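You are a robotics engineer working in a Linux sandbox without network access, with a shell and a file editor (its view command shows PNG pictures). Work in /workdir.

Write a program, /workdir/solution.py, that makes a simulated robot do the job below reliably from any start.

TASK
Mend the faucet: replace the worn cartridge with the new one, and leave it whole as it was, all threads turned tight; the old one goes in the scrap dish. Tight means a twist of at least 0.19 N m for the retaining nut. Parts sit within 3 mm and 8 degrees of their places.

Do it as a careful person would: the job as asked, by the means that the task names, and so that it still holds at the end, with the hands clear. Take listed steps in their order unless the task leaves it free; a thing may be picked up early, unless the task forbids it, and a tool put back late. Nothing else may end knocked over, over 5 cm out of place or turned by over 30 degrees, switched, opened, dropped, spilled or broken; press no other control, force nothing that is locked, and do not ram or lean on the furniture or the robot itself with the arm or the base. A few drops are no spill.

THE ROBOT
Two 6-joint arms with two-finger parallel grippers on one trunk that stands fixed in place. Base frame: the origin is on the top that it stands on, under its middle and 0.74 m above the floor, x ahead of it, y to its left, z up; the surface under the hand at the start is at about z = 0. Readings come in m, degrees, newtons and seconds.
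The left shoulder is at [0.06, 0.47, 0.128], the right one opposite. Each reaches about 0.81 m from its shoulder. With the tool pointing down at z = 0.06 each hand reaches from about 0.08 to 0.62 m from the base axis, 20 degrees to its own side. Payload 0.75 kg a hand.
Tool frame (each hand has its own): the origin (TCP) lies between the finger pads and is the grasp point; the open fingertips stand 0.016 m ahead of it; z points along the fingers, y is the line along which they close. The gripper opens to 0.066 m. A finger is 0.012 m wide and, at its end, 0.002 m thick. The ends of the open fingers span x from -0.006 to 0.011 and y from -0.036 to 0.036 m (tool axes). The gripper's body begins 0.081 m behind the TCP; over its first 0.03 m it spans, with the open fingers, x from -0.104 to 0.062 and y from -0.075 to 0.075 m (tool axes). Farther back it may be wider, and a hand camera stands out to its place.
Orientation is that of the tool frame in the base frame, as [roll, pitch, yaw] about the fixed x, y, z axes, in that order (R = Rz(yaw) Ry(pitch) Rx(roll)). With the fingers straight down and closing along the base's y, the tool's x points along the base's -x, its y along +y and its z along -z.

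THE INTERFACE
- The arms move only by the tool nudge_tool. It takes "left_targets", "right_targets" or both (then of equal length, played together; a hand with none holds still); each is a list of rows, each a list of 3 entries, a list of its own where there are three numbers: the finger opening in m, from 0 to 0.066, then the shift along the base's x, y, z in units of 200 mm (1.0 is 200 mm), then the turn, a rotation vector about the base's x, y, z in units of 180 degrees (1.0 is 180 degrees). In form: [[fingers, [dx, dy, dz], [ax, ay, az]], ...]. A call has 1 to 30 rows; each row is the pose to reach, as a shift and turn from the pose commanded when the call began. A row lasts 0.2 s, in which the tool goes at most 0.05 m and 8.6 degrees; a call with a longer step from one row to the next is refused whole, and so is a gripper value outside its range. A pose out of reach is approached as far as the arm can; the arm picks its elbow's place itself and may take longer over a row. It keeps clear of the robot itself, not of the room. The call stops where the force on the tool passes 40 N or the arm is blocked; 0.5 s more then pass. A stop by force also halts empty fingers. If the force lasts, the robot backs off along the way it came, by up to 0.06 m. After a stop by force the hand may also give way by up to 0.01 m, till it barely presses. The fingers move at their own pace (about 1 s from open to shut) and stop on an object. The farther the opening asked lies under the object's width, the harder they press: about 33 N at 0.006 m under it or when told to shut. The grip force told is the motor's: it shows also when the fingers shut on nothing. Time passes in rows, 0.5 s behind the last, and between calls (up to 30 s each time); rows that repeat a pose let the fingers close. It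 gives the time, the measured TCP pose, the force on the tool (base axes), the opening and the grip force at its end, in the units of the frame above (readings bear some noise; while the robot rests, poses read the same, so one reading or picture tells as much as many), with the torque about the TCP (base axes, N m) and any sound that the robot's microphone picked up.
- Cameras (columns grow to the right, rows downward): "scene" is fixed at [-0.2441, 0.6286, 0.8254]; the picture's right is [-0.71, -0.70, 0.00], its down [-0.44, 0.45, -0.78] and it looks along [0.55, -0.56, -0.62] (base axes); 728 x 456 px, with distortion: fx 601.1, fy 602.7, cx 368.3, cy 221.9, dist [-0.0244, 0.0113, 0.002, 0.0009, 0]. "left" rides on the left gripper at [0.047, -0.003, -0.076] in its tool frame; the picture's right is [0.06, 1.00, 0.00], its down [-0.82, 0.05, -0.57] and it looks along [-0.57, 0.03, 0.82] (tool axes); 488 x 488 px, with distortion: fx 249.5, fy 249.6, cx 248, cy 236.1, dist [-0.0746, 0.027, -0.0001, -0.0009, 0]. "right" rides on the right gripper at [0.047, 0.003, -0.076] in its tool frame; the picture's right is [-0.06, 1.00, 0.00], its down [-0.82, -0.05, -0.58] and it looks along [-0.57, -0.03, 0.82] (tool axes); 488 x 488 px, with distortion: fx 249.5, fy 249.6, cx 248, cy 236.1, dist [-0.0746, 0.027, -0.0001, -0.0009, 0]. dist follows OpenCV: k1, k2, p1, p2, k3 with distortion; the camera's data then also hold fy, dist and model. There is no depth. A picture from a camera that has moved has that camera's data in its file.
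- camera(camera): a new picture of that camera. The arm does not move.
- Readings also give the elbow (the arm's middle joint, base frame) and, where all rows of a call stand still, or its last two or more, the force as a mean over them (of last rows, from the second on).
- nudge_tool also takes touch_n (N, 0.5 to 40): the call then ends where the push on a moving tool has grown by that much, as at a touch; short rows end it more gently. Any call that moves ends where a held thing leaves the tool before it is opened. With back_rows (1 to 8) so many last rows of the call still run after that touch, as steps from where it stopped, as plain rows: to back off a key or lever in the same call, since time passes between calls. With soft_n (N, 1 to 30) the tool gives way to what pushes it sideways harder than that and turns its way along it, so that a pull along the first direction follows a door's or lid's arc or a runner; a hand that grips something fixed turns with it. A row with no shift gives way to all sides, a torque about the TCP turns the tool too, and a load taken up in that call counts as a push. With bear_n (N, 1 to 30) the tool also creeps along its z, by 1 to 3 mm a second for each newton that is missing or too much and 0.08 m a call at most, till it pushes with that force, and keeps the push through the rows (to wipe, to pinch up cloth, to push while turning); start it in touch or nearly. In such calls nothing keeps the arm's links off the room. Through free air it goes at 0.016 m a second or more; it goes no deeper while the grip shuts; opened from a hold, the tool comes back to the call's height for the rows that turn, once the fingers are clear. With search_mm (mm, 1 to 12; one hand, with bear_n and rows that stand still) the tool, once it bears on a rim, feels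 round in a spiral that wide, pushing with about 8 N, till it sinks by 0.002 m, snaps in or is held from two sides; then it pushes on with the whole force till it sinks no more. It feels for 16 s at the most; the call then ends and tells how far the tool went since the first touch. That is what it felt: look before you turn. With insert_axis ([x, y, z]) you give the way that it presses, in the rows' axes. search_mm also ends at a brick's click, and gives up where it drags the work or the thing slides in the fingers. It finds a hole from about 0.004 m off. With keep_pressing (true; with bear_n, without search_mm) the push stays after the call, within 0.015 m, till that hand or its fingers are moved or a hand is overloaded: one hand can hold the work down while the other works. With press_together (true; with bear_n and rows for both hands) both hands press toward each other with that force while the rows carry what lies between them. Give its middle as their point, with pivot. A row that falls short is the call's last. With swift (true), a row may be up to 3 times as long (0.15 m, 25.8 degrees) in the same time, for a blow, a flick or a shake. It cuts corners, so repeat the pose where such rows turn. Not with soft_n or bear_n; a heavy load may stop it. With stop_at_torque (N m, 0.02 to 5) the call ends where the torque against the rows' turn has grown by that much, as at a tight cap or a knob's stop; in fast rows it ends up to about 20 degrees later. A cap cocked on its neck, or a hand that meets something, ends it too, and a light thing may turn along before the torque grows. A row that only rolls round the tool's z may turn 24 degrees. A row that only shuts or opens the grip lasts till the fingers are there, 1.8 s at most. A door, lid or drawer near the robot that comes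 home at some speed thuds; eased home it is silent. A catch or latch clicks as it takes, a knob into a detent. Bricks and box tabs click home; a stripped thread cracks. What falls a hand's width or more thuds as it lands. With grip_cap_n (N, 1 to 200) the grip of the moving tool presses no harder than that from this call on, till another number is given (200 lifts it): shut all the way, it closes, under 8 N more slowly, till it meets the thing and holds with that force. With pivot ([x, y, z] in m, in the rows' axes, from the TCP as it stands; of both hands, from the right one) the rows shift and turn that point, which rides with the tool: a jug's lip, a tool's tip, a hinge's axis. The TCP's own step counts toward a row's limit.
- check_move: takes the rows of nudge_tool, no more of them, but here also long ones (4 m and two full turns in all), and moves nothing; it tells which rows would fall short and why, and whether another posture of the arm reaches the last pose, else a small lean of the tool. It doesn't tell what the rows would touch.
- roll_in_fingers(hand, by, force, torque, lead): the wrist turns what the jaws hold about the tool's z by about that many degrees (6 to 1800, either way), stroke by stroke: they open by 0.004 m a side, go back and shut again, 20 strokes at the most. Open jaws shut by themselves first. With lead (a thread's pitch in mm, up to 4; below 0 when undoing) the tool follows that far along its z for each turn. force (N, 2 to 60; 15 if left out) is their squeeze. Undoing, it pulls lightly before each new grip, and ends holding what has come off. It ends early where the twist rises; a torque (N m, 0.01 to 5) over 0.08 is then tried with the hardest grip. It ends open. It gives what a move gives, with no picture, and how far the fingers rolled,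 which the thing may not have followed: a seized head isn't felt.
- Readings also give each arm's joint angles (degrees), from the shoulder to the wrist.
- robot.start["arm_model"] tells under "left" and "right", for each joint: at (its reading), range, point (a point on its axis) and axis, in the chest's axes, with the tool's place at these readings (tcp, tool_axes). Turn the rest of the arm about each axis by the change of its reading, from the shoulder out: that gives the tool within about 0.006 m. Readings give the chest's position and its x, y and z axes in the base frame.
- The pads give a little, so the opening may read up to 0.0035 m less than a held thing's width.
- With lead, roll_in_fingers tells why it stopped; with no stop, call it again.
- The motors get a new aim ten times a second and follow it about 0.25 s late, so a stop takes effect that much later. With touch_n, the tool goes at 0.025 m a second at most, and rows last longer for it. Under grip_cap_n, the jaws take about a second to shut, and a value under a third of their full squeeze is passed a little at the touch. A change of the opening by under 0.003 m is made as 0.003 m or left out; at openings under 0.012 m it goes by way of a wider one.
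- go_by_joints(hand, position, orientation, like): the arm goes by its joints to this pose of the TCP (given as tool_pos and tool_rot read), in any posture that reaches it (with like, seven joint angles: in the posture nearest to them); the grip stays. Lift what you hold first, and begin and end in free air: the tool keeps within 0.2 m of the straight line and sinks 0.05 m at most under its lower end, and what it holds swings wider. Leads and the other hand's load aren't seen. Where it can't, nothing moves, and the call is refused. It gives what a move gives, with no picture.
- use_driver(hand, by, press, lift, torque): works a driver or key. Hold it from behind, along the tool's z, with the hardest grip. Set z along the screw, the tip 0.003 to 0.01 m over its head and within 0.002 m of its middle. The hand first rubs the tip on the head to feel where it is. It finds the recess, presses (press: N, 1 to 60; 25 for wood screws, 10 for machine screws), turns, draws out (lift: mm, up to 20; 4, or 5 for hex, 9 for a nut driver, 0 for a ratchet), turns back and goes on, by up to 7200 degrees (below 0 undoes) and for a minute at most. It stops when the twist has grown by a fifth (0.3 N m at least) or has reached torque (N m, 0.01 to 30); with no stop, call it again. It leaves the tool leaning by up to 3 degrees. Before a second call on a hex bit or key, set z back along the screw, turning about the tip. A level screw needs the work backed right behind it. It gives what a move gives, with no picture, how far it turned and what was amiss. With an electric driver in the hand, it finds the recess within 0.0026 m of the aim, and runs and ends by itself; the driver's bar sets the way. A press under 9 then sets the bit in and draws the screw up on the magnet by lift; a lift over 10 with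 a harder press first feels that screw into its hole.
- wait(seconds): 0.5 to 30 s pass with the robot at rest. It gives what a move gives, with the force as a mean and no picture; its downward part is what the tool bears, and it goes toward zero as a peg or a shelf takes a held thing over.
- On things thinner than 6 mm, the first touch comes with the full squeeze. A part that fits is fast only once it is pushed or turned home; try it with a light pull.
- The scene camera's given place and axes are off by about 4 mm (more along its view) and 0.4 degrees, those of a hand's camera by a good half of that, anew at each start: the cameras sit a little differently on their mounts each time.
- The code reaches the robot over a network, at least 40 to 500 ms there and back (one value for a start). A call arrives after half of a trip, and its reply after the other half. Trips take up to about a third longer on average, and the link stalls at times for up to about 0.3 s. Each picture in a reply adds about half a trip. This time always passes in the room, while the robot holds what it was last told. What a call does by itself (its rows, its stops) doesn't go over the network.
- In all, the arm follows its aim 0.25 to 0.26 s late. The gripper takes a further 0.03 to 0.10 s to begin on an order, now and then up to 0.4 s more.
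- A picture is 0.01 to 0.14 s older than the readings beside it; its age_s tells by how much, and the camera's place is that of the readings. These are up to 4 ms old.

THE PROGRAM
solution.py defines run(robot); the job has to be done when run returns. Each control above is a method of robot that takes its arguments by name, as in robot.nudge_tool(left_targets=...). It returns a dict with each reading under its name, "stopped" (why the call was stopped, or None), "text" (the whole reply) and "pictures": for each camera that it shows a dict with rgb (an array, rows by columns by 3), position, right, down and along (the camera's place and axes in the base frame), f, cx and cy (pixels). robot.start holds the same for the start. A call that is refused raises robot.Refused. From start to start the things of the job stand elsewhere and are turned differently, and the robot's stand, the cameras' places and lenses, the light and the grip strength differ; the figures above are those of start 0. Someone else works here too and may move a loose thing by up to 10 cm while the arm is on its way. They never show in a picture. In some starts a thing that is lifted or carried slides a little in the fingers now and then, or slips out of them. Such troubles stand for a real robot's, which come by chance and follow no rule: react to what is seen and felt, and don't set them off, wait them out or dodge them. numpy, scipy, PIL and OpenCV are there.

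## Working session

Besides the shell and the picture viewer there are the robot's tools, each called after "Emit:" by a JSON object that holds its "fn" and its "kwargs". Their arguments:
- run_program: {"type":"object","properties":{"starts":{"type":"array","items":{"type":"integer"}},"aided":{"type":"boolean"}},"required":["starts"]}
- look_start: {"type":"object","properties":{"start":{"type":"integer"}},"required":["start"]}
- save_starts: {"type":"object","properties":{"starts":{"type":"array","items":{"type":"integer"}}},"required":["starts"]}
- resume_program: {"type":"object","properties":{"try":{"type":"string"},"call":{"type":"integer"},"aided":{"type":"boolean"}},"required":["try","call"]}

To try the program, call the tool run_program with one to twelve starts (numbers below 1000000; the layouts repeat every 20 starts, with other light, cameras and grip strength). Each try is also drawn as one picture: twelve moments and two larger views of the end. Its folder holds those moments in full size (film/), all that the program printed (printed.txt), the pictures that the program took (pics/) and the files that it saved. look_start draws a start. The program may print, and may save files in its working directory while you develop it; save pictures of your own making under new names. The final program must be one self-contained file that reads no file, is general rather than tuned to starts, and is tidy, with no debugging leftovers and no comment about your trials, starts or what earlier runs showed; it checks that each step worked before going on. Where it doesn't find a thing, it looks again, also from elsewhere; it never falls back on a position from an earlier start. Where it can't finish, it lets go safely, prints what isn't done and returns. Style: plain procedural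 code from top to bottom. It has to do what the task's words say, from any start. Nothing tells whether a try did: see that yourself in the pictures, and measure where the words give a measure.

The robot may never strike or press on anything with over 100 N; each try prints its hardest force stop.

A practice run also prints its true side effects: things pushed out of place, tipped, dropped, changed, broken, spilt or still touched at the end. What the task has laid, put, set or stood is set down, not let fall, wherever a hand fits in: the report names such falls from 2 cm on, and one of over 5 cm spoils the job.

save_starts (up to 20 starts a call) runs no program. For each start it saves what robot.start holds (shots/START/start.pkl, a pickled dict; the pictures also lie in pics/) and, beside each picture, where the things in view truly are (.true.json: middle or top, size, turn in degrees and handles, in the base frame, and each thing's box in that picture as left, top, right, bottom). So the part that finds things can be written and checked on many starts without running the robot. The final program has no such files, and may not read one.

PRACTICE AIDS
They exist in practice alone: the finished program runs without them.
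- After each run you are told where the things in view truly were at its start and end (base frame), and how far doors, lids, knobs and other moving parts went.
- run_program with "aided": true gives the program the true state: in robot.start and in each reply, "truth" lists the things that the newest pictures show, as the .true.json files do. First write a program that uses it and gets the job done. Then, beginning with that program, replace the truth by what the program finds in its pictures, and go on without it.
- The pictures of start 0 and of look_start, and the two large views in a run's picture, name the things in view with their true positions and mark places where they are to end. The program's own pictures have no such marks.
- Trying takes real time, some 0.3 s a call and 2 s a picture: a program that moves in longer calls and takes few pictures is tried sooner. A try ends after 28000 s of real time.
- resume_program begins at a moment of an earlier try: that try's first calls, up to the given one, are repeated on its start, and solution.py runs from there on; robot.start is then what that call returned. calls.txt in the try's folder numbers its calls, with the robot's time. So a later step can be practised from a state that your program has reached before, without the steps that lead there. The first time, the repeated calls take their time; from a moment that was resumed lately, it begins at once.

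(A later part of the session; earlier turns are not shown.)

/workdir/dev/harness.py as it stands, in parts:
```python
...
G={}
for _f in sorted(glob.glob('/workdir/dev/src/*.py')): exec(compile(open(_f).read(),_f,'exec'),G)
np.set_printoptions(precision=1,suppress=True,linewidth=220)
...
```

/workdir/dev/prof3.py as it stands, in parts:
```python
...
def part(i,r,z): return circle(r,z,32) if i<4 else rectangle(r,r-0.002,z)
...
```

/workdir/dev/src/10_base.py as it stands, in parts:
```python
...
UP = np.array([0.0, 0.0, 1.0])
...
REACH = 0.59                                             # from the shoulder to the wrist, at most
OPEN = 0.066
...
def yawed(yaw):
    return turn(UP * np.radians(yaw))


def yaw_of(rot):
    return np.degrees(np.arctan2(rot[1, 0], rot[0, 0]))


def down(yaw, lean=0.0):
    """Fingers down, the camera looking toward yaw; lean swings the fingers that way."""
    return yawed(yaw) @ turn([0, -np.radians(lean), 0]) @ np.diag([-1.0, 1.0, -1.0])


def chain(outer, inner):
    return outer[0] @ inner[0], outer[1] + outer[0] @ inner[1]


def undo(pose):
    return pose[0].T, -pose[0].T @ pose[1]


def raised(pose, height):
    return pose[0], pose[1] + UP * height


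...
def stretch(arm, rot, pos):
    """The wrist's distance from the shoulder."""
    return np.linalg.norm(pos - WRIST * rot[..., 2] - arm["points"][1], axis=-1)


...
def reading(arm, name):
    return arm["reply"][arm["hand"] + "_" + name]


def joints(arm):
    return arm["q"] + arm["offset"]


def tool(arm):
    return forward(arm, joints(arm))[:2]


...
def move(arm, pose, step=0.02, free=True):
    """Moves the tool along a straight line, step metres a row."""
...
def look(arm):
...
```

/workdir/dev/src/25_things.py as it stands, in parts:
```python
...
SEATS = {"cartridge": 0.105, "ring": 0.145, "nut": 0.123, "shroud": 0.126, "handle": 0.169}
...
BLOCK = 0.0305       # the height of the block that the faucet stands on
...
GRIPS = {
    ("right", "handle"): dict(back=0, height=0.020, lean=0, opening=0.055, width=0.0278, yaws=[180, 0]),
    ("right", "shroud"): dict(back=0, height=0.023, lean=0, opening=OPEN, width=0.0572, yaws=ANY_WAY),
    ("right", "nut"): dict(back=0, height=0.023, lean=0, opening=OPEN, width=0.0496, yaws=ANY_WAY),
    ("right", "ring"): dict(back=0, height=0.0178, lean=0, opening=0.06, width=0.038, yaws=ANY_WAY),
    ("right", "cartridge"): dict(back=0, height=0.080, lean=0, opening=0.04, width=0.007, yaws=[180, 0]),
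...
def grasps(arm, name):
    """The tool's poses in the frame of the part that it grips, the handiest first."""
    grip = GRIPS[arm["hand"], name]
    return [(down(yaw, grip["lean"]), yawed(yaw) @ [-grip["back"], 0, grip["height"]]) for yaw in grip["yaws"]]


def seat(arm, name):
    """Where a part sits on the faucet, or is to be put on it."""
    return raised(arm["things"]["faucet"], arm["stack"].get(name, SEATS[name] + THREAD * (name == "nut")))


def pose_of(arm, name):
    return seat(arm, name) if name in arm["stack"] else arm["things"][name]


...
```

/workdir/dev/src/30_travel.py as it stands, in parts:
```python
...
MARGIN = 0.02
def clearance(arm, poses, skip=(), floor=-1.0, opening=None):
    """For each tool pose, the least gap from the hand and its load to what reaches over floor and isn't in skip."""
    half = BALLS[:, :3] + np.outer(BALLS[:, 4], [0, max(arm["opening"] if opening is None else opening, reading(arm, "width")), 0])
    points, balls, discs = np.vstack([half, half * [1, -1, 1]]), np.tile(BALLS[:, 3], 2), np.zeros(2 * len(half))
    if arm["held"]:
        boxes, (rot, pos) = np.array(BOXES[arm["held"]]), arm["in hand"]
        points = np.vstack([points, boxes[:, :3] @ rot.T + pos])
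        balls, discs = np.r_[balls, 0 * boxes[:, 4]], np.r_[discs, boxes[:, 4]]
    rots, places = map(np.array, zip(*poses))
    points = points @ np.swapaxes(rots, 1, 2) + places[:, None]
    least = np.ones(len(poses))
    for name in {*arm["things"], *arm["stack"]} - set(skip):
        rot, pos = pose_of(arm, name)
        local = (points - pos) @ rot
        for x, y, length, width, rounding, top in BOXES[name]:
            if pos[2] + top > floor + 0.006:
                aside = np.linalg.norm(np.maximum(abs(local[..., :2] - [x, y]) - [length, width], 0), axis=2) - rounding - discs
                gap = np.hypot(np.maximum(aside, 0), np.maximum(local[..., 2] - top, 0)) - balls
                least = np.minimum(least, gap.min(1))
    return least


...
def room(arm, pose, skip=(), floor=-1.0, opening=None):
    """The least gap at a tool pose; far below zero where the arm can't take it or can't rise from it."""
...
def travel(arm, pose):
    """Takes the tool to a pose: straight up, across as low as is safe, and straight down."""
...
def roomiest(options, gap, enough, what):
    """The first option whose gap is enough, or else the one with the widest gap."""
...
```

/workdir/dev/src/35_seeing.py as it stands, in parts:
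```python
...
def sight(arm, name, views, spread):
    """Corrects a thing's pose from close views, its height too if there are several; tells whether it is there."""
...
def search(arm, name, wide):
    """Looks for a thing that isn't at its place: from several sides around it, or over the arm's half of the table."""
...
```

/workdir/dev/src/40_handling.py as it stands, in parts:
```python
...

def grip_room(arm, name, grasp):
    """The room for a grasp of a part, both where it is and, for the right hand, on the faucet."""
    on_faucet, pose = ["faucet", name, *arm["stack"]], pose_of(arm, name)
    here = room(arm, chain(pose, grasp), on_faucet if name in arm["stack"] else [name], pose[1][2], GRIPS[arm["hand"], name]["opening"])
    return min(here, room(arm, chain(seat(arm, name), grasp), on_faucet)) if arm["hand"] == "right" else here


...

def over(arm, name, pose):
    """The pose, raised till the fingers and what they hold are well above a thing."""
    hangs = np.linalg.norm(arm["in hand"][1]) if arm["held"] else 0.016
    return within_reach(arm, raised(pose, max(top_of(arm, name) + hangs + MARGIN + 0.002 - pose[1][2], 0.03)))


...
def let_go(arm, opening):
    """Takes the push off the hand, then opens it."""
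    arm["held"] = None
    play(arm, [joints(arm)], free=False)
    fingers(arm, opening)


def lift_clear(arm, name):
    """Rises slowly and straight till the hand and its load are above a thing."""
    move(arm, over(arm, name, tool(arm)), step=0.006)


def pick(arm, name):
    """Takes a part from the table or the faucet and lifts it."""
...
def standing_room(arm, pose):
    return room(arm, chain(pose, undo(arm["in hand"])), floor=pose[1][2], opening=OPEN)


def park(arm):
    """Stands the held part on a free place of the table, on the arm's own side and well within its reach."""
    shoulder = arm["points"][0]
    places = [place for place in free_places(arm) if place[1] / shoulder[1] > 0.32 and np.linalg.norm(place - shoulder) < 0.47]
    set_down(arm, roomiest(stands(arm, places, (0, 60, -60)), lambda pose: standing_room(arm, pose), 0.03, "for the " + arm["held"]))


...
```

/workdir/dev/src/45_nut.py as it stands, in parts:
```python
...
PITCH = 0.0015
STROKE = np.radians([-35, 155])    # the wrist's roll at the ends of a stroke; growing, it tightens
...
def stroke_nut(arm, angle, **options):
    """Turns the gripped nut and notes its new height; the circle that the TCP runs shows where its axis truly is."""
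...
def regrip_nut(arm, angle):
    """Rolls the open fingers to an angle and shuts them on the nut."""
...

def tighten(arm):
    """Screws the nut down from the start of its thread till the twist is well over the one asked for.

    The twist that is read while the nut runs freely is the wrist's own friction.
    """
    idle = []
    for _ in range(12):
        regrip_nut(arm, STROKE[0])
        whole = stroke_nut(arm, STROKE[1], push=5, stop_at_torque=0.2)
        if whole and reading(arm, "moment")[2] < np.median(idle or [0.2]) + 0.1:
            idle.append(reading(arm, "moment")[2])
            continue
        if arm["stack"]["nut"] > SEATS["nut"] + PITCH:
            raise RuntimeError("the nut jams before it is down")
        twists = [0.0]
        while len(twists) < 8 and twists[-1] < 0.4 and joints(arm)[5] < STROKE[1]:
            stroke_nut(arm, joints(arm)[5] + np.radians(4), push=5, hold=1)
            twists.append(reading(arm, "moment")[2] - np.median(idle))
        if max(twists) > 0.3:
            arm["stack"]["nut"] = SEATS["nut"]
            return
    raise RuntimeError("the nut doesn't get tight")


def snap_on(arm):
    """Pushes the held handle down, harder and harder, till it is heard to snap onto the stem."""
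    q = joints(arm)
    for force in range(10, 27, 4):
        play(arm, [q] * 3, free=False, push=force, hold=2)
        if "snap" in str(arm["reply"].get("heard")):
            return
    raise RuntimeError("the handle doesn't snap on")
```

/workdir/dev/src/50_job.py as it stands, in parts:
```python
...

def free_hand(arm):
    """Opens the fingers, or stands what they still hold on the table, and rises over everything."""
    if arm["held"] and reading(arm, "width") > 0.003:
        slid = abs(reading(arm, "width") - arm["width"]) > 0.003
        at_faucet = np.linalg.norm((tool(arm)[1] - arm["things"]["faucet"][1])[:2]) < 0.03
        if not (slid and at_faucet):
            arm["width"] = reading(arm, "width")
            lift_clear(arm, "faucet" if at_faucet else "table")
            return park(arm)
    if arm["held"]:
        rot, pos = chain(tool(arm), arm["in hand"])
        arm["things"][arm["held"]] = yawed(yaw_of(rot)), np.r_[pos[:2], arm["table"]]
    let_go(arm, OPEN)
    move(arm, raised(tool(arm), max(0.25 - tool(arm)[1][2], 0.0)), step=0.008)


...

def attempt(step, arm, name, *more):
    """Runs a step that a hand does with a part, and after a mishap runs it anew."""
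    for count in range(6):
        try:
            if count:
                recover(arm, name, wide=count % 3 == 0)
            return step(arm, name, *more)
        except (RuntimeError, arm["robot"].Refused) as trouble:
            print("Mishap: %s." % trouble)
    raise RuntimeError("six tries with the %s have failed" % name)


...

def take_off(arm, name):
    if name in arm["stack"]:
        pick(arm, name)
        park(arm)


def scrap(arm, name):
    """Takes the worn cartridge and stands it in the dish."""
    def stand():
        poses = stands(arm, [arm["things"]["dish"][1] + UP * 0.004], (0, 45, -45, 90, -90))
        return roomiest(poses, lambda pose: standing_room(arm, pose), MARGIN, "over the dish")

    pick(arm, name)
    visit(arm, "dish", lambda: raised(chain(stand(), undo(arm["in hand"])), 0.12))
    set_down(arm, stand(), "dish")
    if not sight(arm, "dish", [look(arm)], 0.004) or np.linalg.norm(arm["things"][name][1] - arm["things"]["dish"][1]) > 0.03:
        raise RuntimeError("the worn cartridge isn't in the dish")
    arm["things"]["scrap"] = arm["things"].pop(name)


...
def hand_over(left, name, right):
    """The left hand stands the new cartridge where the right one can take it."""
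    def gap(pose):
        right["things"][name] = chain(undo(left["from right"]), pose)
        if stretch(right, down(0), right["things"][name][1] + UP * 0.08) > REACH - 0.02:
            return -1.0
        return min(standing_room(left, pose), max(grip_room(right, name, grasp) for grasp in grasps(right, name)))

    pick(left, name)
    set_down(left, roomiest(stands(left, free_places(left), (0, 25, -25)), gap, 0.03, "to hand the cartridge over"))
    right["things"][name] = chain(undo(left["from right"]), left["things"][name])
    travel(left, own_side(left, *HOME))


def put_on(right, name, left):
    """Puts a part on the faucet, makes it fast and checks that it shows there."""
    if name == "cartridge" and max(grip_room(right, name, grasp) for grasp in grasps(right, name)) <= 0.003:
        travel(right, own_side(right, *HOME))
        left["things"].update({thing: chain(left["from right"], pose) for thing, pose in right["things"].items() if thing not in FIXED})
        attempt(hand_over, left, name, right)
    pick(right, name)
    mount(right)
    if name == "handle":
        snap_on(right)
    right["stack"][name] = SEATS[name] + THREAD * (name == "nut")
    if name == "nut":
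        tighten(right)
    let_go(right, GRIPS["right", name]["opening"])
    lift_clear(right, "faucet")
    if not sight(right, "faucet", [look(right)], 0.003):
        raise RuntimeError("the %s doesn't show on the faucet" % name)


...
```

```bash
cd /workdir/dev; cat > ed.py <<'E'
def sub(f,a,b):
    s=open('/workdir/dev/src/'+f).read(); assert s.count(a)==1,(f,a,s.count(a)); open('/workdir/dev/src/'+f,'w').write(s.replace(a,b))
def between(f,a,b,new):
    s=open('/workdir/dev/src/'+f).read(); i=s.index(a); j=s.index(b,i) if b else len(s); open('/workdir/dev/src/'+f,'w').write(s[:i]+new+s[j:])
B,V,T,R,S,H,N,J='10_base.py 20_vision.py 25_things.py 30_travel.py 35_seeing.py 40_handling.py 45_nut.py 50_job.py'.split()
E
python3 - <<'E'
from ed import *
between(N,'def tighten(','def snap_on','''def wring(arm, idle):
    """Turns the nut on in small steps till it resists hard or the pads slide; tells the twist that it has taken."""
    start, twist = tool(arm)[1], 0.0
    for _ in range(8):
        stroke_nut(arm, joints(arm)[5] + np.radians(4), push=5, hold=1)
        twist = max(twist, reading(arm, "moment")[2] - idle)
        if twist > 0.4 or np.linalg.norm((tool(arm)[1] - start)[:2]) > 0.0025:
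            break
    return twist


def tighten(arm):
    """Screws the nut down from the start of its thread till the twist is well over the one asked for."""
    idle = [0.15]    # the wrist's own friction, which is read while the nut runs freely
    for _ in range(12):
        regrip_nut(arm, STROKE[0])
        if stroke_nut(arm, STROKE[1], push=5, stop_at_torque=0.2):
            idle.append(reading(arm, "moment")[2])
        elif joints(arm)[5] < STROKE[1] - 0.4 and wring(arm, np.median(idle)) > 0.25:
            if arm["stack"]["nut"] > SEATS["nut"] + PITCH:
                raise RuntimeError("the nut jams before it is down")
            arm["stack"]["nut"] = SEATS["nut"]
            return
    raise RuntimeError("the nut doesn't get tight")


''')
sub(R,'if pos[2] + top > floor + 0.006:','if top > floor:')
sub(R,"to what reaches over floor and isn't in skip","to what is taller than floor and isn't in skip")
between(H,'def grip_room(','def over(','''def grip_room(arm, name, pose, grasp):
    """The room for a grasp of a part, both at this pose and, for the right hand, on the faucet."""
    faucet, floor = ["faucet", name, *arm["stack"]], BLOCK * (pose[1][2] > arm["table"] + BLOCK / 2)
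    here = room(arm, chain(pose, grasp), faucet if name in arm["stack"] else [name], floor, GRIPS[arm["hand"], name]["opening"])
    return min(here, room(arm, chain(seat(arm, name), grasp), faucet)) if arm["hand"] == "right" else here


def room_to_take(arm, name, pose):
    return max(grip_room(arm, name, pose, grasp) for grasp in grasps(arm, name))


def grip_pose(arm, name):
    """The handiest tool pose that has room for taking a part."""
    pose = pose_of(arm, name)
    return chain(pose, roomiest(grasps(arm, name), lambda grasp: grip_room(arm, name, pose, grasp), MARGIN, "to take the " + name))


''')
sub(H,'floor=pose[1][2], opening=OPEN)','floor=0, opening=OPEN)')
between(J,'def free_hand(','def attempt(','''def by_faucet(arm, place):
    return np.linalg.norm((place - arm["things"]["faucet"][1])[:2]) < 0.03


def free_hand(arm):
    """Stands what the fingers still hold on the table, or else opens them and rises; tells whether it stood something."""
    width, place = reading(arm, "width"), tool(arm)[1]
    if arm["held"] and width > 0.003 and not (width < arm["width"] - 0.003 and by_faucet(arm, place)):
        arm["width"] = width
        lift_clear(arm, "faucet" if by_faucet(arm, place) else "table")
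        park(arm)
        return True
    if arm["held"]:
        arm["things"][arm["held"]] = yawed(yaw_of(tool(arm)[0] @ arm["in hand"][0])), np.r_[place[:2], arm["table"]]
    let_go(arm, OPEN)
    move(arm, raised(tool(arm), max(0.25 - place[2], 0.0)), step=0.008)
    return False


def on_faucet(arm, name):
    """Looks whether a part sits on the faucet, and notes it there if it does."""
    arm["stack"][name] = seat(arm, name)[1][2] - arm["things"]["faucet"][1][2]
    arm["things"].pop(name, None)
    search(arm, "faucet", wide=False)
    travel(arm, over(arm, "faucet", grip_pose(arm, name)))
    if not sight(arm, "faucet", [look(arm)], 0.004):
        del arm["stack"][name]
        arm["things"][name] = arm["things"]["faucet"]
    return name in arm["stack"]


def recover(arm, name, wide):
    """After a mishap, frees the hand and finds out where the part has got to."""
    if not (free_hand(arm) or arm["hand"] == "right" and by_faucet(arm, pose_of(arm, name)[1]) and on_faucet(arm, name)):
        search(arm, name, wide)


''')
between(J,'def take_off(','def scrap(','''def take_off(arm, name):
    pick(arm, name)
    park(arm)


''')
between(J,'    def gap(pose):','    pick(left','''    def gap(pose):
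        for_right = chain(undo(left["from right"]), pose)
        if stretch(right, down(0), for_right[1] + UP * 0.08) > REACH - 0.02:
            return -1.0
        return min(standing_room(left, pose), room_to_take(right, name, for_right))

''')
sub(J,'max(grip_room(right, name, grasp) for grasp in grasps(right, name)) <= 0.003:','room_to_take(right, name, pose_of(right, name)) <= 0.003:')
E
cat src/*.py > /tmp/all.py; python3 -c "import sys; sys.path.insert(0,'/tmp'); import all"
```

```text
(no output)
```

Emit:
{"fn": "run_program", "kwargs": {"starts": [104,108,111,115], "aided": true}}

```text
start 104: the program ran to its end; ended at 915 s after 459 calls; force stops 0; side effects: none; picture: runs/031_start104/film.png
truly, at the start (base frame, m): faucet body middle [0.224, 0.029, 0.065], turned -162.0 degrees; new cartridge middle [0.252, 0.204, 0.042], turned -69.0 degrees; chrome shroud middle [0.177, 0.014, 0.143], turned -162.0 degrees; faucet handle middle [0.204, 0.023, 0.189], turned -162.0 degrees; worn cartridge middle [0.177, 0.014, 0.147], turned -162.0 degrees; scrap dish top [0.282, -0.329, 0.004], turned -91.0 degrees; scrap dish middle [0.282, -0.329, 0.014], turned -91.0 degrees; faucet leaflet middle [0.515, -0.004, 0.133], turned -88.0 degrees
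truly, at the end (base frame, m): faucet body middle [0.224, 0.029, 0.065], turned -162.0 degrees; new cartridge middle [0.177, 0.014, 0.147], turned -161.0 degrees; pressure ring middle [0.177, 0.013, 0.149], turned -161.0 degrees; chrome shroud middle [0.176, 0.014, 0.143], turned -162.0 degrees; retaining nut middle [0.177, 0.014, 0.14], turned -146.0 degrees; faucet handle middle [0.204, 0.023, 0.189], turned -162.0 degrees; worn cartridge middle [0.284, -0.329, 0.046], turned -147.0 degrees; scrap dish top [0.282, -0.329, 0.004], turned -91.0 degrees; scrap dish middle [0.282, -0.329, 0.014], turned -91.0 degrees
The faucet is mended.
calls 459 real 745 s

start 108: the program ran to its end; ended at 803 s after 426 calls; force stops 0; side effects: none; picture: runs/031_start108/film.png
truly, at the start (base frame, m): faucet body middle [0.205, -0.01, 0.065], turned -115.0 degrees; new cartridge middle [0.262, 0.234, 0.042], turned -96.0 degrees; chrome shroud middle [0.184, -0.056, 0.143], turned -115.0 degrees; faucet handle middle [0.196, -0.03, 0.189], turned -115.0 degrees; worn cartridge middle [0.184, -0.056, 0.147], turned -115.0 degrees; scrap dish top [0.3, -0.323, 0.004], turned -123.0 degrees; scrap dish middle [0.3, -0.323, 0.014], turned -123.0 degrees; faucet leaflet middle [0.483, 0.0, 0.133], turned -80.0 degrees
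truly, at the end (base frame, m): faucet body middle [0.205, -0.012, 0.065], turned -115.0 degrees; new cartridge middle [0.183, -0.058, 0.147], turned -116.0 degrees; chrome shroud middle [0.183, -0.058, 0.143], turned -117.0 degrees; faucet handle middle [0.196, -0.032, 0.189], turned -117.0 degrees; worn cartridge middle [0.303, -0.323, 0.046], turned -148.0 degrees; scrap dish top [0.3, -0.323, 0.004], turned -123.0 degrees; scrap dish middle [0.3, -0.323, 0.014], turned -123.0 degrees
The faucet is mended.
calls 426 real 721 s

start 111: the program ran to its end; ended at 735 s after 442 calls; force stops 0; side effects: none; picture: runs/031_start111/film.png
truly, at the start (base frame, m): faucet body middle [0.207, -0.074, 0.065], turned -49.0 degrees; new cartridge middle [0.283, 0.156, 0.042], turned -77.0 degrees; chrome shroud middle [0.24, -0.112, 0.143], turned -49.0 degrees; faucet handle middle [0.221, -0.09, 0.189], turned -49.0 degrees; worn cartridge middle [0.24, -0.112, 0.147], turned -49.0 degrees; scrap dish top [0.29, -0.37, 0.004], turned -73.0 degrees; scrap dish middle [0.29, -0.37, 0.014], turned -73.0 degrees
truly, at the end (base frame, m): faucet body middle [0.206, -0.076, 0.065], turned -50.0 degrees; new cartridge middle [0.238, -0.114, 0.147], turned -49.0 degrees; pressure ring middle [0.238, -0.114, 0.149], turned -36.0 degrees; chrome shroud middle [0.238, -0.114, 0.143], turned -50.0 degrees; faucet handle middle [0.22, -0.092, 0.189], turned -49.0 degrees; worn cartridge middle [0.291, -0.372, 0.046], turned -157.0 degrees; scrap dish top [0.29, -0.37, 0.004], turned -73.0 degrees; scrap dish middle [0.29, -0.37, 0.014], turned -73.0 degrees; faucet leaflet middle [0.499, -0.075, 0.133], turned -88.0 degrees
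The faucet is mended.
calls 442 real 647 s

start 115: the program ran to its end; ended at 113 s after 63 calls; force stops 1, the hardest at 40 N; side effects: mixer shroud is still touched; picture: runs/031_start115/film.png
truly, at the start (base frame, m): faucet body middle [0.145, -0.081, 0.065], turned -96.0 degrees; new cartridge middle [0.172, 0.2, 0.042], turned -95.0 degrees; chrome shroud middle [0.14, -0.131, 0.143], turned -96.0 degrees; faucet handle middle [0.143, -0.102, 0.189], turned -96.0 degrees; worn cartridge middle [0.14, -0.131, 0.147], turned -96.0 degrees; scrap dish top [0.199, -0.302, 0.004], turned -109.0 degrees; scrap dish middle [0.199, -0.302, 0.014], turned -109.0 degrees; faucet leaflet middle [0.396, -0.037, 0.133], turned -87.0 degrees
truly, at the end (base frame, m): faucet body middle [0.145, -0.081, 0.065], turned -96.0 degrees; new cartridge middle [0.172, 0.2, 0.042], turned -95.0 degrees; chrome shroud middle [0.433, -0.338, 0.347], turned -161.0 degrees; retaining nut middle [0.14, -0.131, 0.14], turned -96.0 degrees; faucet handle middle [0.343, -0.368, 0.019], turned 145.0 degrees; worn cartridge middle [0.14, -0.131, 0.147], turned -96.0 degrees; scrap dish top [0.199, -0.302, 0.004], turned -109.0 degrees; faucet leaflet middle [0.396, -0.037, 0.133], turned -87.0 degrees; scrap dish middle [0.199, -0.302, 0.014], turned -109.0 degrees
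Mishap: the right arm was stopped (stopped in row 15 (right hand): the force on the tool passed its limit at 40 N (the readings are from after the stop); the commanded pose is now the measured one).
Mishap: the right hand finds no free way.
Mishap: a place is out of the right arm's reach.
Mishap: a place is out of the right arm's reach.
Mishap: a place is out of the right arm's reach.
Mishap: a place is out of the right arm's reach.
Stopped, because six tries with the shroud have failed. Not done: take the faucet apart, put the worn cartridge in the dish, put the cartridge on, put the ring on, put the nut on, put the shroud on, put the handle on.
The right hand stays where it is, because a place is out of the right arm's reach.
calls 63 real 123 s
```

```bash
cd /workdir; ls; ls dev dev/src; wc -l dev/src/*.py; ls runs | tail -8; cat dev/stub.py
```

```text
dev
pics
runs
shots
solution.py
start0
v
dev:
__pycache__
core.py
crop.py
ed.py
exp.py
fitarm.py
geo.py
hand.pkl
harness.py
hist.py
l0.pkl
lab.py
lay.py
load.py
mont.py
ortho.py
prof.pkl
prof.py
prof2.py
prof3.py
s0.pkl
s1.pkl
sfm.py
show.py
spy.py
src
src_v1
stub.py
t1.py
t2.py
t3.py
tcal.py
tmp.pkl
track.py
track2.py
track3.py
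track4.py
vis.py

dev/src:
10_base.py
20_vision.py
25_things.py
30_travel.py
35_seeing.py
40_handling.py
45_nut.py
50_job.py
  336 dev/src/10_base.py
   78 dev/src/20_vision.py
   87 dev/src/25_things.py
   91 dev/src/30_travel.py
   88 dev/src/35_seeing.py
  158 dev/src/40_handling.py
   88 dev/src/45_nut.py
  146 dev/src/50_job.py
 1072 total
029_start111
029_start112
029_start114
030_start104
031_start104
031_start108
031_start111
031_start115
import sys; sys.path.insert(0,'/workdir/dev')
from harness import run
```

```bash
cd /workdir; cat dev/src/10_base.py dev/src/20_vision.py
```

```text
"""Replaces the faucet's worn cartridge with the new one.

Each hand first calibrates its arm from its own pictures. The right hand takes the faucet apart
and puts it together again; the left one brings the new cartridge into the right one's reach.
Things are found by matching their edges in the hand cameras' pictures. Lengths are in metres.
"""
import cv2
import numpy as np
from scipy.optimize import least_squares
from scipy.spatial.transform import Rotation

UP = np.array([0.0, 0.0, 1.0])
JOINTS = [0, 1, 3, 4, 5, 6]                              # the readings that belong to real joints
BAND = np.radians([0.30, 0.48, 0.45, 0.09, 0.12, 0.28])  # how far friction lets each joint trail
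GIVE = np.radians([0.30, 0.24, 0.24, 0.0, 0.0, 0.0])     # how far each joint yields to one N m
WRIST = 0.2                                              # from the TCP back to the wrist
REACH = 0.59                                             # from the shoulder to the wrist, at most
OPEN = 0.066


# ---------------------------------------------------------------- poses: (rotation matrix, place)

def turn(vector):
    return cv2.Rodrigues(np.asarray(vector, float))[0]


def turn_between(new, old):
    return Rotation.from_matrix(new @ old.T).as_rotvec()


def yawed(yaw):
    return turn(UP * np.radians(yaw))


def yaw_of(rot):
    return np.degrees(np.arctan2(rot[1, 0], rot[0, 0]))


def down(yaw, lean=0.0):
    """Fingers down, the camera looking toward yaw; lean swings the fingers that way."""
    return yawed(yaw) @ turn([0, -np.radians(lean), 0]) @ np.diag([-1.0, 1.0, -1.0])


def chain(outer, inner):
    return outer[0] @ inner[0], outer[1] + outer[0] @ inner[1]


def undo(pose):
    return pose[0].T, -pose[0].T @ pose[1]


def raised(pose, height):
    return pose[0], pose[1] + UP * height


def square_up(matrix):
    u, _, v = np.linalg.svd(matrix)
    return u @ v


# ---------------------------------------------------------------- the arm's geometry

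def read_pose(reply, hand):
    rot = Rotation.from_euler("xyz", reply[hand + "_tool_rot"], degrees=True).as_matrix()
    return rot, np.array(reply[hand + "_tool_pos"], float)


def camera_pose(picture):
    axes = np.array([picture["right"], picture["down"], picture["along"]]).T
    return square_up(axes), np.array(picture["position"], float)


def make_arm(robot, hand):
    """All that is known of one arm and of what it has seen, in its own calibrated frame."""
    start = robot.start
    model, chest = start["arm_model"][hand], np.array(start["chest position"])
    axes = np.array(model["axis"])[JOINTS]
    arm = dict(robot=robot, hand=hand, axes=axes / np.linalg.norm(axes, axis=1, keepdims=True),
               points=np.array(model["point"])[JOINTS] + chest, at=np.radians(model["at"])[JOINTS],
               limits=np.radians(model["range"])[JOINTS], tcp=np.array(model["tcp"]) + chest,
               tool=square_up(np.array(model["tool_axes"]).T),
               camera=chain(undo(read_pose(start, hand)), camera_pose(start["pictures"][hand])),
               offset=np.zeros(6), mount=np.zeros(6), sag=np.zeros(6), table=0.0,
               opening=OPEN, push=0.0, held=None, stack={}, things={})
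    note(arm, start)
    arm["aim"] = arm["q"] + sag(arm, arm["q"])
    return arm


def forward(arm, q):
    """The tool's pose at these joint angles, and the Jacobian."""
    rot, pos, axes, points = np.eye(3), np.zeros(3), [], []
    for axis, point, angle in zip(arm["axes"], arm["points"], q - arm["at"]):
        axes.append(rot @ axis)
        points.append(rot @ point + pos)
        rot = rot @ turn(axis * angle)
        pos = points[-1] - rot @ point
    tcp = rot @ arm["tcp"] + pos
    return rot @ arm["tool"], tcp, np.vstack([np.cross(axes, tcp - np.array(points)).T, np.array(axes).T])


def inverse(arm, pose, q):
    """Joint angles near q that give the pose, or None."""
    for _ in range(60):
        rot, pos, jacobian = forward(arm, q)
        miss = np.r_[pose[1] - pos, turn_between(pose[0], rot)]
        if np.abs(miss).max() < 1e-6:
            return q
        step = np.linalg.solve(jacobian.T @ jacobian + 1e-6 * np.eye(6), jacobian.T @ miss)
        q = q + step / max(1.0, np.abs(step).max() / 0.4)
    return None


def stretch(arm, rot, pos):
    """The wrist's distance from the shoulder."""
    return np.linalg.norm(pos - WRIST * rot[..., 2] - arm["points"][1], axis=-1)


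def within_reach(arm, pose):
    """The pose, with the fingers leaning outward as far as it takes to reach it."""
    rot, pos = pose
    side = np.cross(pos - arm["points"][0], UP)
    for _ in range(60):
        if stretch(arm, rot, pos) <= REACH + 0.005:
            break
        rot = turn(side / np.linalg.norm(side) * 0.015) @ rot
    return rot, pos


def in_range(arm, q, margin):
    return q is not None and (abs(q - arm["offset"] - arm["limits"].mean(1)) < np.ptp(arm["limits"], axis=1) / 2 - margin).all()


def solve(arm, pose):
    """The true joint angles for a pose, with the elbow up, or None."""
    way = pose[1] - WRIST * pose[0][:, 2] - arm["points"][0]
    q = np.array([np.arctan2(way[1], way[0]) * arm["axes"][0][2], 0.2, 1.4, 0.0, 1.5, 0.0])
    rot = forward(arm, q)[0]
    q[5] = np.radians(yaw_of(rot.T @ pose[0])) * np.sign(arm["axes"][5] @ arm["tool"][:, 2])
    q = inverse(arm, pose, q)
    if q is not None:
        q[5] = (q[5] + np.pi) % (2 * np.pi) - np.pi
    return q if in_range(arm, q, 0.2) else None


def note(arm, reply):
    """Keeps a reply; the pose in it is read more finely than the joints."""
    q = np.radians(reply[arm["hand"] + "_joint angles"])[JOINTS]
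    exact = inverse(arm, read_pose(reply, arm["hand"]), q)
    arm["reply"], arm["q"] = reply, q if exact is None else exact
    return reply


def reading(arm, name):
    return arm["reply"][arm["hand"] + "_" + name]


def joints(arm):
    return arm["q"] + arm["offset"]


def tool(arm):
    return forward(arm, joints(arm))[:2]


# ---------------------------------------------------------------- moving

def sag(arm, q):
    """How far the command has to lead the joints to bear the arm's weight."""
    reach = np.hypot(*(forward(arm, q)[1] - arm["points"][0])[:2])
    return arm["sag"] + np.radians([0, -0.65 - 3.5 * (reach - 0.33), -0.45, 0, 0, 0])


def play(arm, path, free=True, push=0.0, hold=0, **options):
    """Runs through true joint angles, each led by its friction, pushing down with push newtons.

    In free air, what the joints still miss corrects the sag. Tells whether the path was run whole;
    a stop that wasn't asked for is a mishap, and so is the loss of what the hand holds.
    """
    if not all(in_range(arm, q, 0.06) for q in path):
        raise RuntimeError("a place is out of the %s arm's reach" % arm["hand"])
    for first in range(0, len(path), 27):
        part = [q - arm["offset"] for q in path[first:first + 27]]
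        start, (rot0, pos0, jacobian), rows = arm["q"], forward(arm, arm["aim"]), []
        leads = BAND * np.clip(np.gradient([start] + part, axis=0)[1:] * len(part) / np.radians(0.1), -1, 1)
        for q, lead, force in zip(part, leads, np.linspace(arm["push"], push, len(part) + 1)[1:]):
            aim = q + sag(arm, q) + lead - GIVE * jacobian[2] * force
            rot, pos, _ = forward(arm, aim)
            rows.append(np.r_[(pos - pos0) / 0.2, turn_between(rot, rot0) / np.pi])
        lead_in = int(max(np.linalg.norm(rows[0][:3]) / 0.23, np.linalg.norm(rows[0][3:]) / 0.045))
        rows = [rows[0] * (i + 1) / (lead_in + 1) for i in range(lead_in)] + rows + rows[-1:] * hold
        targets = [[arm["opening"], row[:3].tolist(), row[3:].tolist()] for row in rows]
        stop = note(arm, arm["robot"].nudge_tool(**{arm["hand"] + "_targets": targets}, **options))["stopped"]
        arm["aim"], arm["push"] = (arm["q"], 0.0) if stop else (aim, push)
        if arm["held"] and reading(arm, "width") < arm["width"] - 0.003:
            raise RuntimeError("the %s slipped in the fingers" % arm["held"])
        if stop and not options:
            raise RuntimeError("the %s arm was stopped (%s)" % (arm["hand"], stop))
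        if stop:
            return False
        if free:
            went, slack = arm["q"] - start, aim - arm["q"] - sag(arm, arm["q"])
            slid = (went * lead > 0) & (abs(went) > np.radians(0.15))
            change = np.where(slid, 0.4 * (slack - lead), 0.7 * (slack - np.clip(slack, -BAND, BAND)))
            arm["sag"] = arm["sag"] + np.clip(change, -0.015, 0.015)
    return True


def move(arm, pose, step=0.02, free=True):
    """Moves the tool along a straight line, step metres a row."""
    rot0, pos0 = tool(arm)
    spin = turn_between(pose[0], rot0)
    count = int(max(np.linalg.norm(pose[1] - pos0) / step, np.linalg.norm(spin) / np.radians(6))) + 1
    path = [joints(arm)]
    while len(path) <= count and path[-1] is not None:
        part = len(path) / count
        path.append(inverse(arm, within_reach(arm, (turn(spin * part) @ rot0, pos0 + (pose[1] - pos0) * part)), path[-1]))
    play(arm, path[1:], free)


def sweep(arm, start, end):
    """Evenly spaced joint angles from start to end, near enough to each other for rows."""
    poses = [forward(arm, q) for q in np.linspace(start, end, 9)]
    pace = max(max(np.linalg.norm(b[1] - a[1]) / 0.03, np.linalg.norm(turn_between(b[0], a[0])) / np.radians(7))
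               for a, b in zip(poses, poses[1:]))
    return list(np.linspace(start, end, int(8 * pace) + 2)[1:])


def settle(arm, pose, within=0.0008):
    """Works the tool onto a nearby pose; joints that would only stick are left alone."""
    weight = np.array([1, 1, 0.5, 0.05, 0.05, 0.05])
    for _ in range(5):
        q = joints(arm)
        rot, pos, jacobian = forward(arm, q)
        miss = np.r_[pose[1] - pos, turn_between(pose[0], rot)]
        if np.linalg.norm(miss[:2]) < within and abs(miss[2]) < 2 * within and np.linalg.norm(miss[3:]) < 20 * within:
            return
        if np.linalg.norm(miss[:3]) > 0.012:
            raise RuntimeError("something is in the %s hand's way" % arm["hand"])
        loose = abs(np.linalg.solve(jacobian, miss)) > np.radians([0.2, 0.3, 0.35, 0, 0, 0.4])
        q[loose] += np.linalg.lstsq(jacobian[:, loose] * weight[:, None], miss * weight, rcond=None)[0]
        play(arm, [q], hold=1)


def fingers(arm, opening):
    """Opens or shuts the fingers and tells their width."""
    arm["opening"] = opening
    note(arm, arm["robot"].nudge_tool(**{arm["hand"] + "_targets": [[opening, [0, 0, 0], [0, 0, 0]]] * 3}))
    return reading(arm, "width")


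# ---------------------------------------------------------------- pictures and calibration

def look(arm):
    picture = arm["robot"].camera(camera=arm["hand"])["pictures"][arm["hand"]]
    exact = inverse(arm, chain(camera_pose(picture), undo(arm["camera"])), arm["q"])
    view = dict(rgb=picture["rgb"], q=arm["q"] if exact is None else exact,
                dist=np.array(picture.get("dist", np.zeros(5)), float),
                lens=np.array([[picture["f"], 0, picture["cx"]], [0, picture.get("fy", picture["f"]), picture["cy"]], [0, 0, 1]]))
    view["rot"], view["pos"] = true_camera(arm, view["q"])
    return view


def true_camera(arm, q):
    rot, pos = arm["camera"]
    return chain(forward(arm, q + arm["offset"]), (rot @ turn(arm["mount"][:3]), pos + arm["mount"][3:]))


def project(view, points):
    local = (points - view["pos"]) @ view["rot"]
    k1, k2, p1, p2, k3 = view["dist"]
    depth = np.maximum(local[..., 2], 1e-3)
    x, y = local[..., 0] / depth, local[..., 1] / depth
    r = np.minimum(x * x + y * y, 3.0)
    gain = 1 + r * (k1 + r * (k2 + r * k3))
    flat = np.stack([x * gain + 2 * p1 * x * y + p2 * (r + 2 * x * x), y * gain + 2 * p2 * x * y + p1 * (r + 2 * y * y)], -1)
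    return flat * view["lens"].diagonal()[:2] + view["lens"][:2, 2]


def camera_rays(view, pixels):
    pixels = np.asarray(pixels, float).reshape(-1, 1, 2)
    flat = cv2.undistortPointsIter(pixels, view["lens"], view["dist"], None, None, (3, 20, 1e-8)).reshape(-1, 2)
    rays = np.c_[flat, np.ones(len(flat))]
    return rays / np.linalg.norm(rays, axis=1, keepdims=True)


def match_views(views):
    """Pairs of rays that show the same spot: first view, second view, first ray, second ray."""
    bright = np.median([view["rgb"].max(2) for view in views], 0)
    no_fingers = cv2.erode((bright > 0.45 * np.percentile(bright, 75)).astype(np.uint8), np.ones((9, 9)))
    sift = cv2.SIFT_create(2000, contrastThreshold=0.01, enable_precise_upscale=True)
    found, pairs = [], []
    for view in views:
        spots, codes = sift.detectAndCompute(cv2.cvtColor(view["rgb"], cv2.COLOR_RGB2GRAY), no_fingers)
        found.append((camera_rays(view, [spot.pt for spot in spots]), np.sqrt(codes / codes.sum(1, keepdims=True))))
    for i, (rays_a, codes_a) in enumerate(found):
        for j, (rays_b, codes_b) in enumerate(found[:i]):
            gap = np.sqrt(np.maximum(2 - 2 * codes_a @ codes_b.T, 0))
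            best, two = gap.argmin(1), np.partition(gap, 1, axis=1)
            a = np.flatnonzero((two[:, 0] < 0.75 * two[:, 1]) & (gap.argmin(0)[best] == np.arange(len(best))))
            pairs.append(np.c_[np.full(len(a), i), np.full(len(a), j), rays_a[a], rays_b[best[a]]])
    pairs = np.vstack(pairs)
    return pairs[:, 0].astype(int), pairs[:, 1].astype(int), pairs[:, 2:5], pairs[:, 5:]


def calibrate(arm, views):
    """Fits the joints' offsets, the camera's mount and the table's height to overlapping views."""
    first, second, rays_a, rays_b = match_views(views)

    def misses(x):
        arm["offset"], arm["mount"], arm["table"] = np.r_[0, x[:5]], x[5:11], x[11]
        rot, pos = map(np.array, zip(*[true_camera(arm, view["q"]) for view in views]))
        a, b = np.einsum("nij,nj->ni", rot[first], rays_a), np.einsum("nij,nj->ni", rot[second], rays_b)
        base = pos[second] - pos[first]
        plane_a, plane_b = np.cross(base, a), np.cross(base, b)
        across = (plane_a * b).sum(1) / np.sqrt((plane_a ** 2).sum(1) + (plane_b ** 2).sum(1))
        spot = pos[first] + a * (x[11] - pos[first, 2:]) / np.minimum(a[:, 2:], -0.05) - pos[second]
        along = (np.cross(b, spot) * plane_b).sum(1) / np.linalg.norm(spot, axis=1) / np.linalg.norm(plane_b, axis=1)
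        return 250 * across, 180 * along, np.maximum(a[:, 2], b[:, 2]) < -0.5

    spread = np.r_[np.radians([0.7, 0.7, 4, 0.7, 4, 0.25, 0.25, 0.25]), 0.002, 0.002, 0.002, 0.01]
    x = np.zeros(12)
    for scale, flat in [(4, 0), (2, 0), (1, 0), (0.5, 0), (0.4, 4), (0.4, 2), (0.4, 1), (0.3, 0.6), (0.3, 0.4), (0.3, 0.4)]:
        across, along, steep = misses(x)
        weight = 1 / (1 + (across / scale) ** 2 / 4)
        on_table = steep * weight / (1 + (along / flat) ** 2 / 4) / flat if flat else 0 * weight

        def cost(y):
            across, along, _ = misses(y * spread)
            return np.r_[across * weight / scale / 2, along * on_table / 2, y]

        x = least_squares(cost, x / spread, max_nfev=4).x * spread
    across, along, steep = misses(x)
    for view in views:
        view["rot"], view["pos"] = true_camera(arm, view["q"])
    return int((abs(across) < 0.7).sum()), int((steep & (abs(across) < 0.7) & (abs(along) < 0.8)).sum())


# ---------------------------------------------------------------- finding things by their edges

def circle(radius, z, count=48):
    """Samples of an edge: a point and the edge's direction in each row."""
    a = np.arange(count) * 2 * np.pi / count
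    return np.c_[radius * np.cos(a), radius * np.sin(a), np.full(count, z), -np.sin(a), np.cos(a), 0 * a]


def stroke(start, end, count=6):
    way = np.subtract(end, start)
    return np.c_[start + np.outer((np.arange(count) + 0.5) / count, way), np.tile(way / np.linalg.norm(way), (count, 1))]


def rectangle(x, y, z, count=6):
    corners = np.array([[x, y, z], [-x, y, z], [-x, -y, z], [x, -y, z]])
    return np.vstack([stroke(corners[i - 1], corners[i], count) for i in range(4)])


def shifted(model, x, y, z):
    return model + [x, y, z, 0, 0, 0]


def edges(view, blur):
    """Edge strength against its surroundings, as a vector of twice the edge's angle."""
    if blur not in view:
        image = cv2.GaussianBlur(np.sqrt(view["rgb"].astype(np.float32) + 6), (0, 0), blur)
        gx, gy = cv2.Sobel(image, -1, 1, 0), cv2.Sobel(image, -1, 0, 1)
        twice = np.dstack([(gy * gy - gx * gx).sum(2), -2 * (gx * gy).sum(2)])
        strength = np.sqrt(np.linalg.norm(twice, axis=2)) + 1e-6
        view[blur] = twice / (strength * (cv2.GaussianBlur(strength, (0, 0), 2 * blur + 1) + 1.0 / blur))[..., None]
    return view[blur]


def agreement(views, model, rots, places, blur):
    """How well the model's edges lie on the pictures' edges, for many poses at once."""
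    points = model[:, :3] @ np.swapaxes(rots, -1, -2) + places[:, None]
    ahead = points + 0.0005 * model[:, 3:] @ np.swapaxes(rots, -1, -2)
    total = 0
    for view in views:
        pixels = project(view, points)
        dx, dy = np.moveaxis(project(view, ahead) - pixels, -1, 0)
        seen = cv2.remap(edges(view, blur), pixels.astype(np.float32), None, cv2.INTER_LINEAR)
        total = total + ((seen[..., 0] * (dx * dx - dy * dy) + seen[..., 1] * 2 * dx * dy) / (dx * dx + dy * dy + 1e-9)).mean(1)
    return total / len(views)


def fit(views, model, pose, spread, axes=np.eye(3)):
    """The best pose near the given one, and its score. spread: the likely shift along and turn about the axes."""
    rng = np.random.default_rng(0)
    mean, shape = np.zeros(6), np.eye(6)
    for blur in (2.0, 2.0, 1.2, 1.2, 0.7, 0.7, 0.7, 0.7):
        draws = mean + rng.normal(size=(300, 6)) @ shape
        steps = draws * spread
        rots = Rotation.from_rotvec(steps[:, 3:] @ axes.T).as_matrix() @ pose[0]
        places = pose[1] + steps[:, :3] @ axes.T
        scores = agreement(views, model, rots, places, blur)
        best = np.argsort(0.004 * (draws ** 2 * (np.array(spread) > 0)).sum(1) - scores)[:20]
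        mean, shape = draws[best].mean(0), 1.2 * np.linalg.cholesky(np.cov(draws[best].T) + 1e-4 * np.eye(6)).T
    return (rots[best[0]], places[best[0]]), scores[best[0]]


def grid(middle, half, step):
    across = np.arange(-half, half + step / 2, step)
    return np.array([[x, y, 0] for x in across for y in across]) + middle


def scan(views, model, places, step, yaws):
    """The best upright pose among these places and yaws, and its score."""
    scores = np.array([np.concatenate([agreement(views, model, yawed(yaw), some, 400 * step)
                                       for some in np.array_split(places, len(places) // 3000 + 1)]) for yaw in yaws])
    spread, found = [step / 2, step / 2, 0, 0, 0, np.radians(np.ptp(yaws[:2])) / 2], []
    for _ in range(4):
        i, j = np.unravel_index(scores.argmax(), scores.shape)
        found.append(fit(views, model, (yawed(yaws[i]), places[j]), spread))
        scores[max(i - 1, 0):i + 2, np.linalg.norm(places - places[j], axis=1) < 2.5 * step] = -1
    return max(found, key=lambda pair: pair[1])
```

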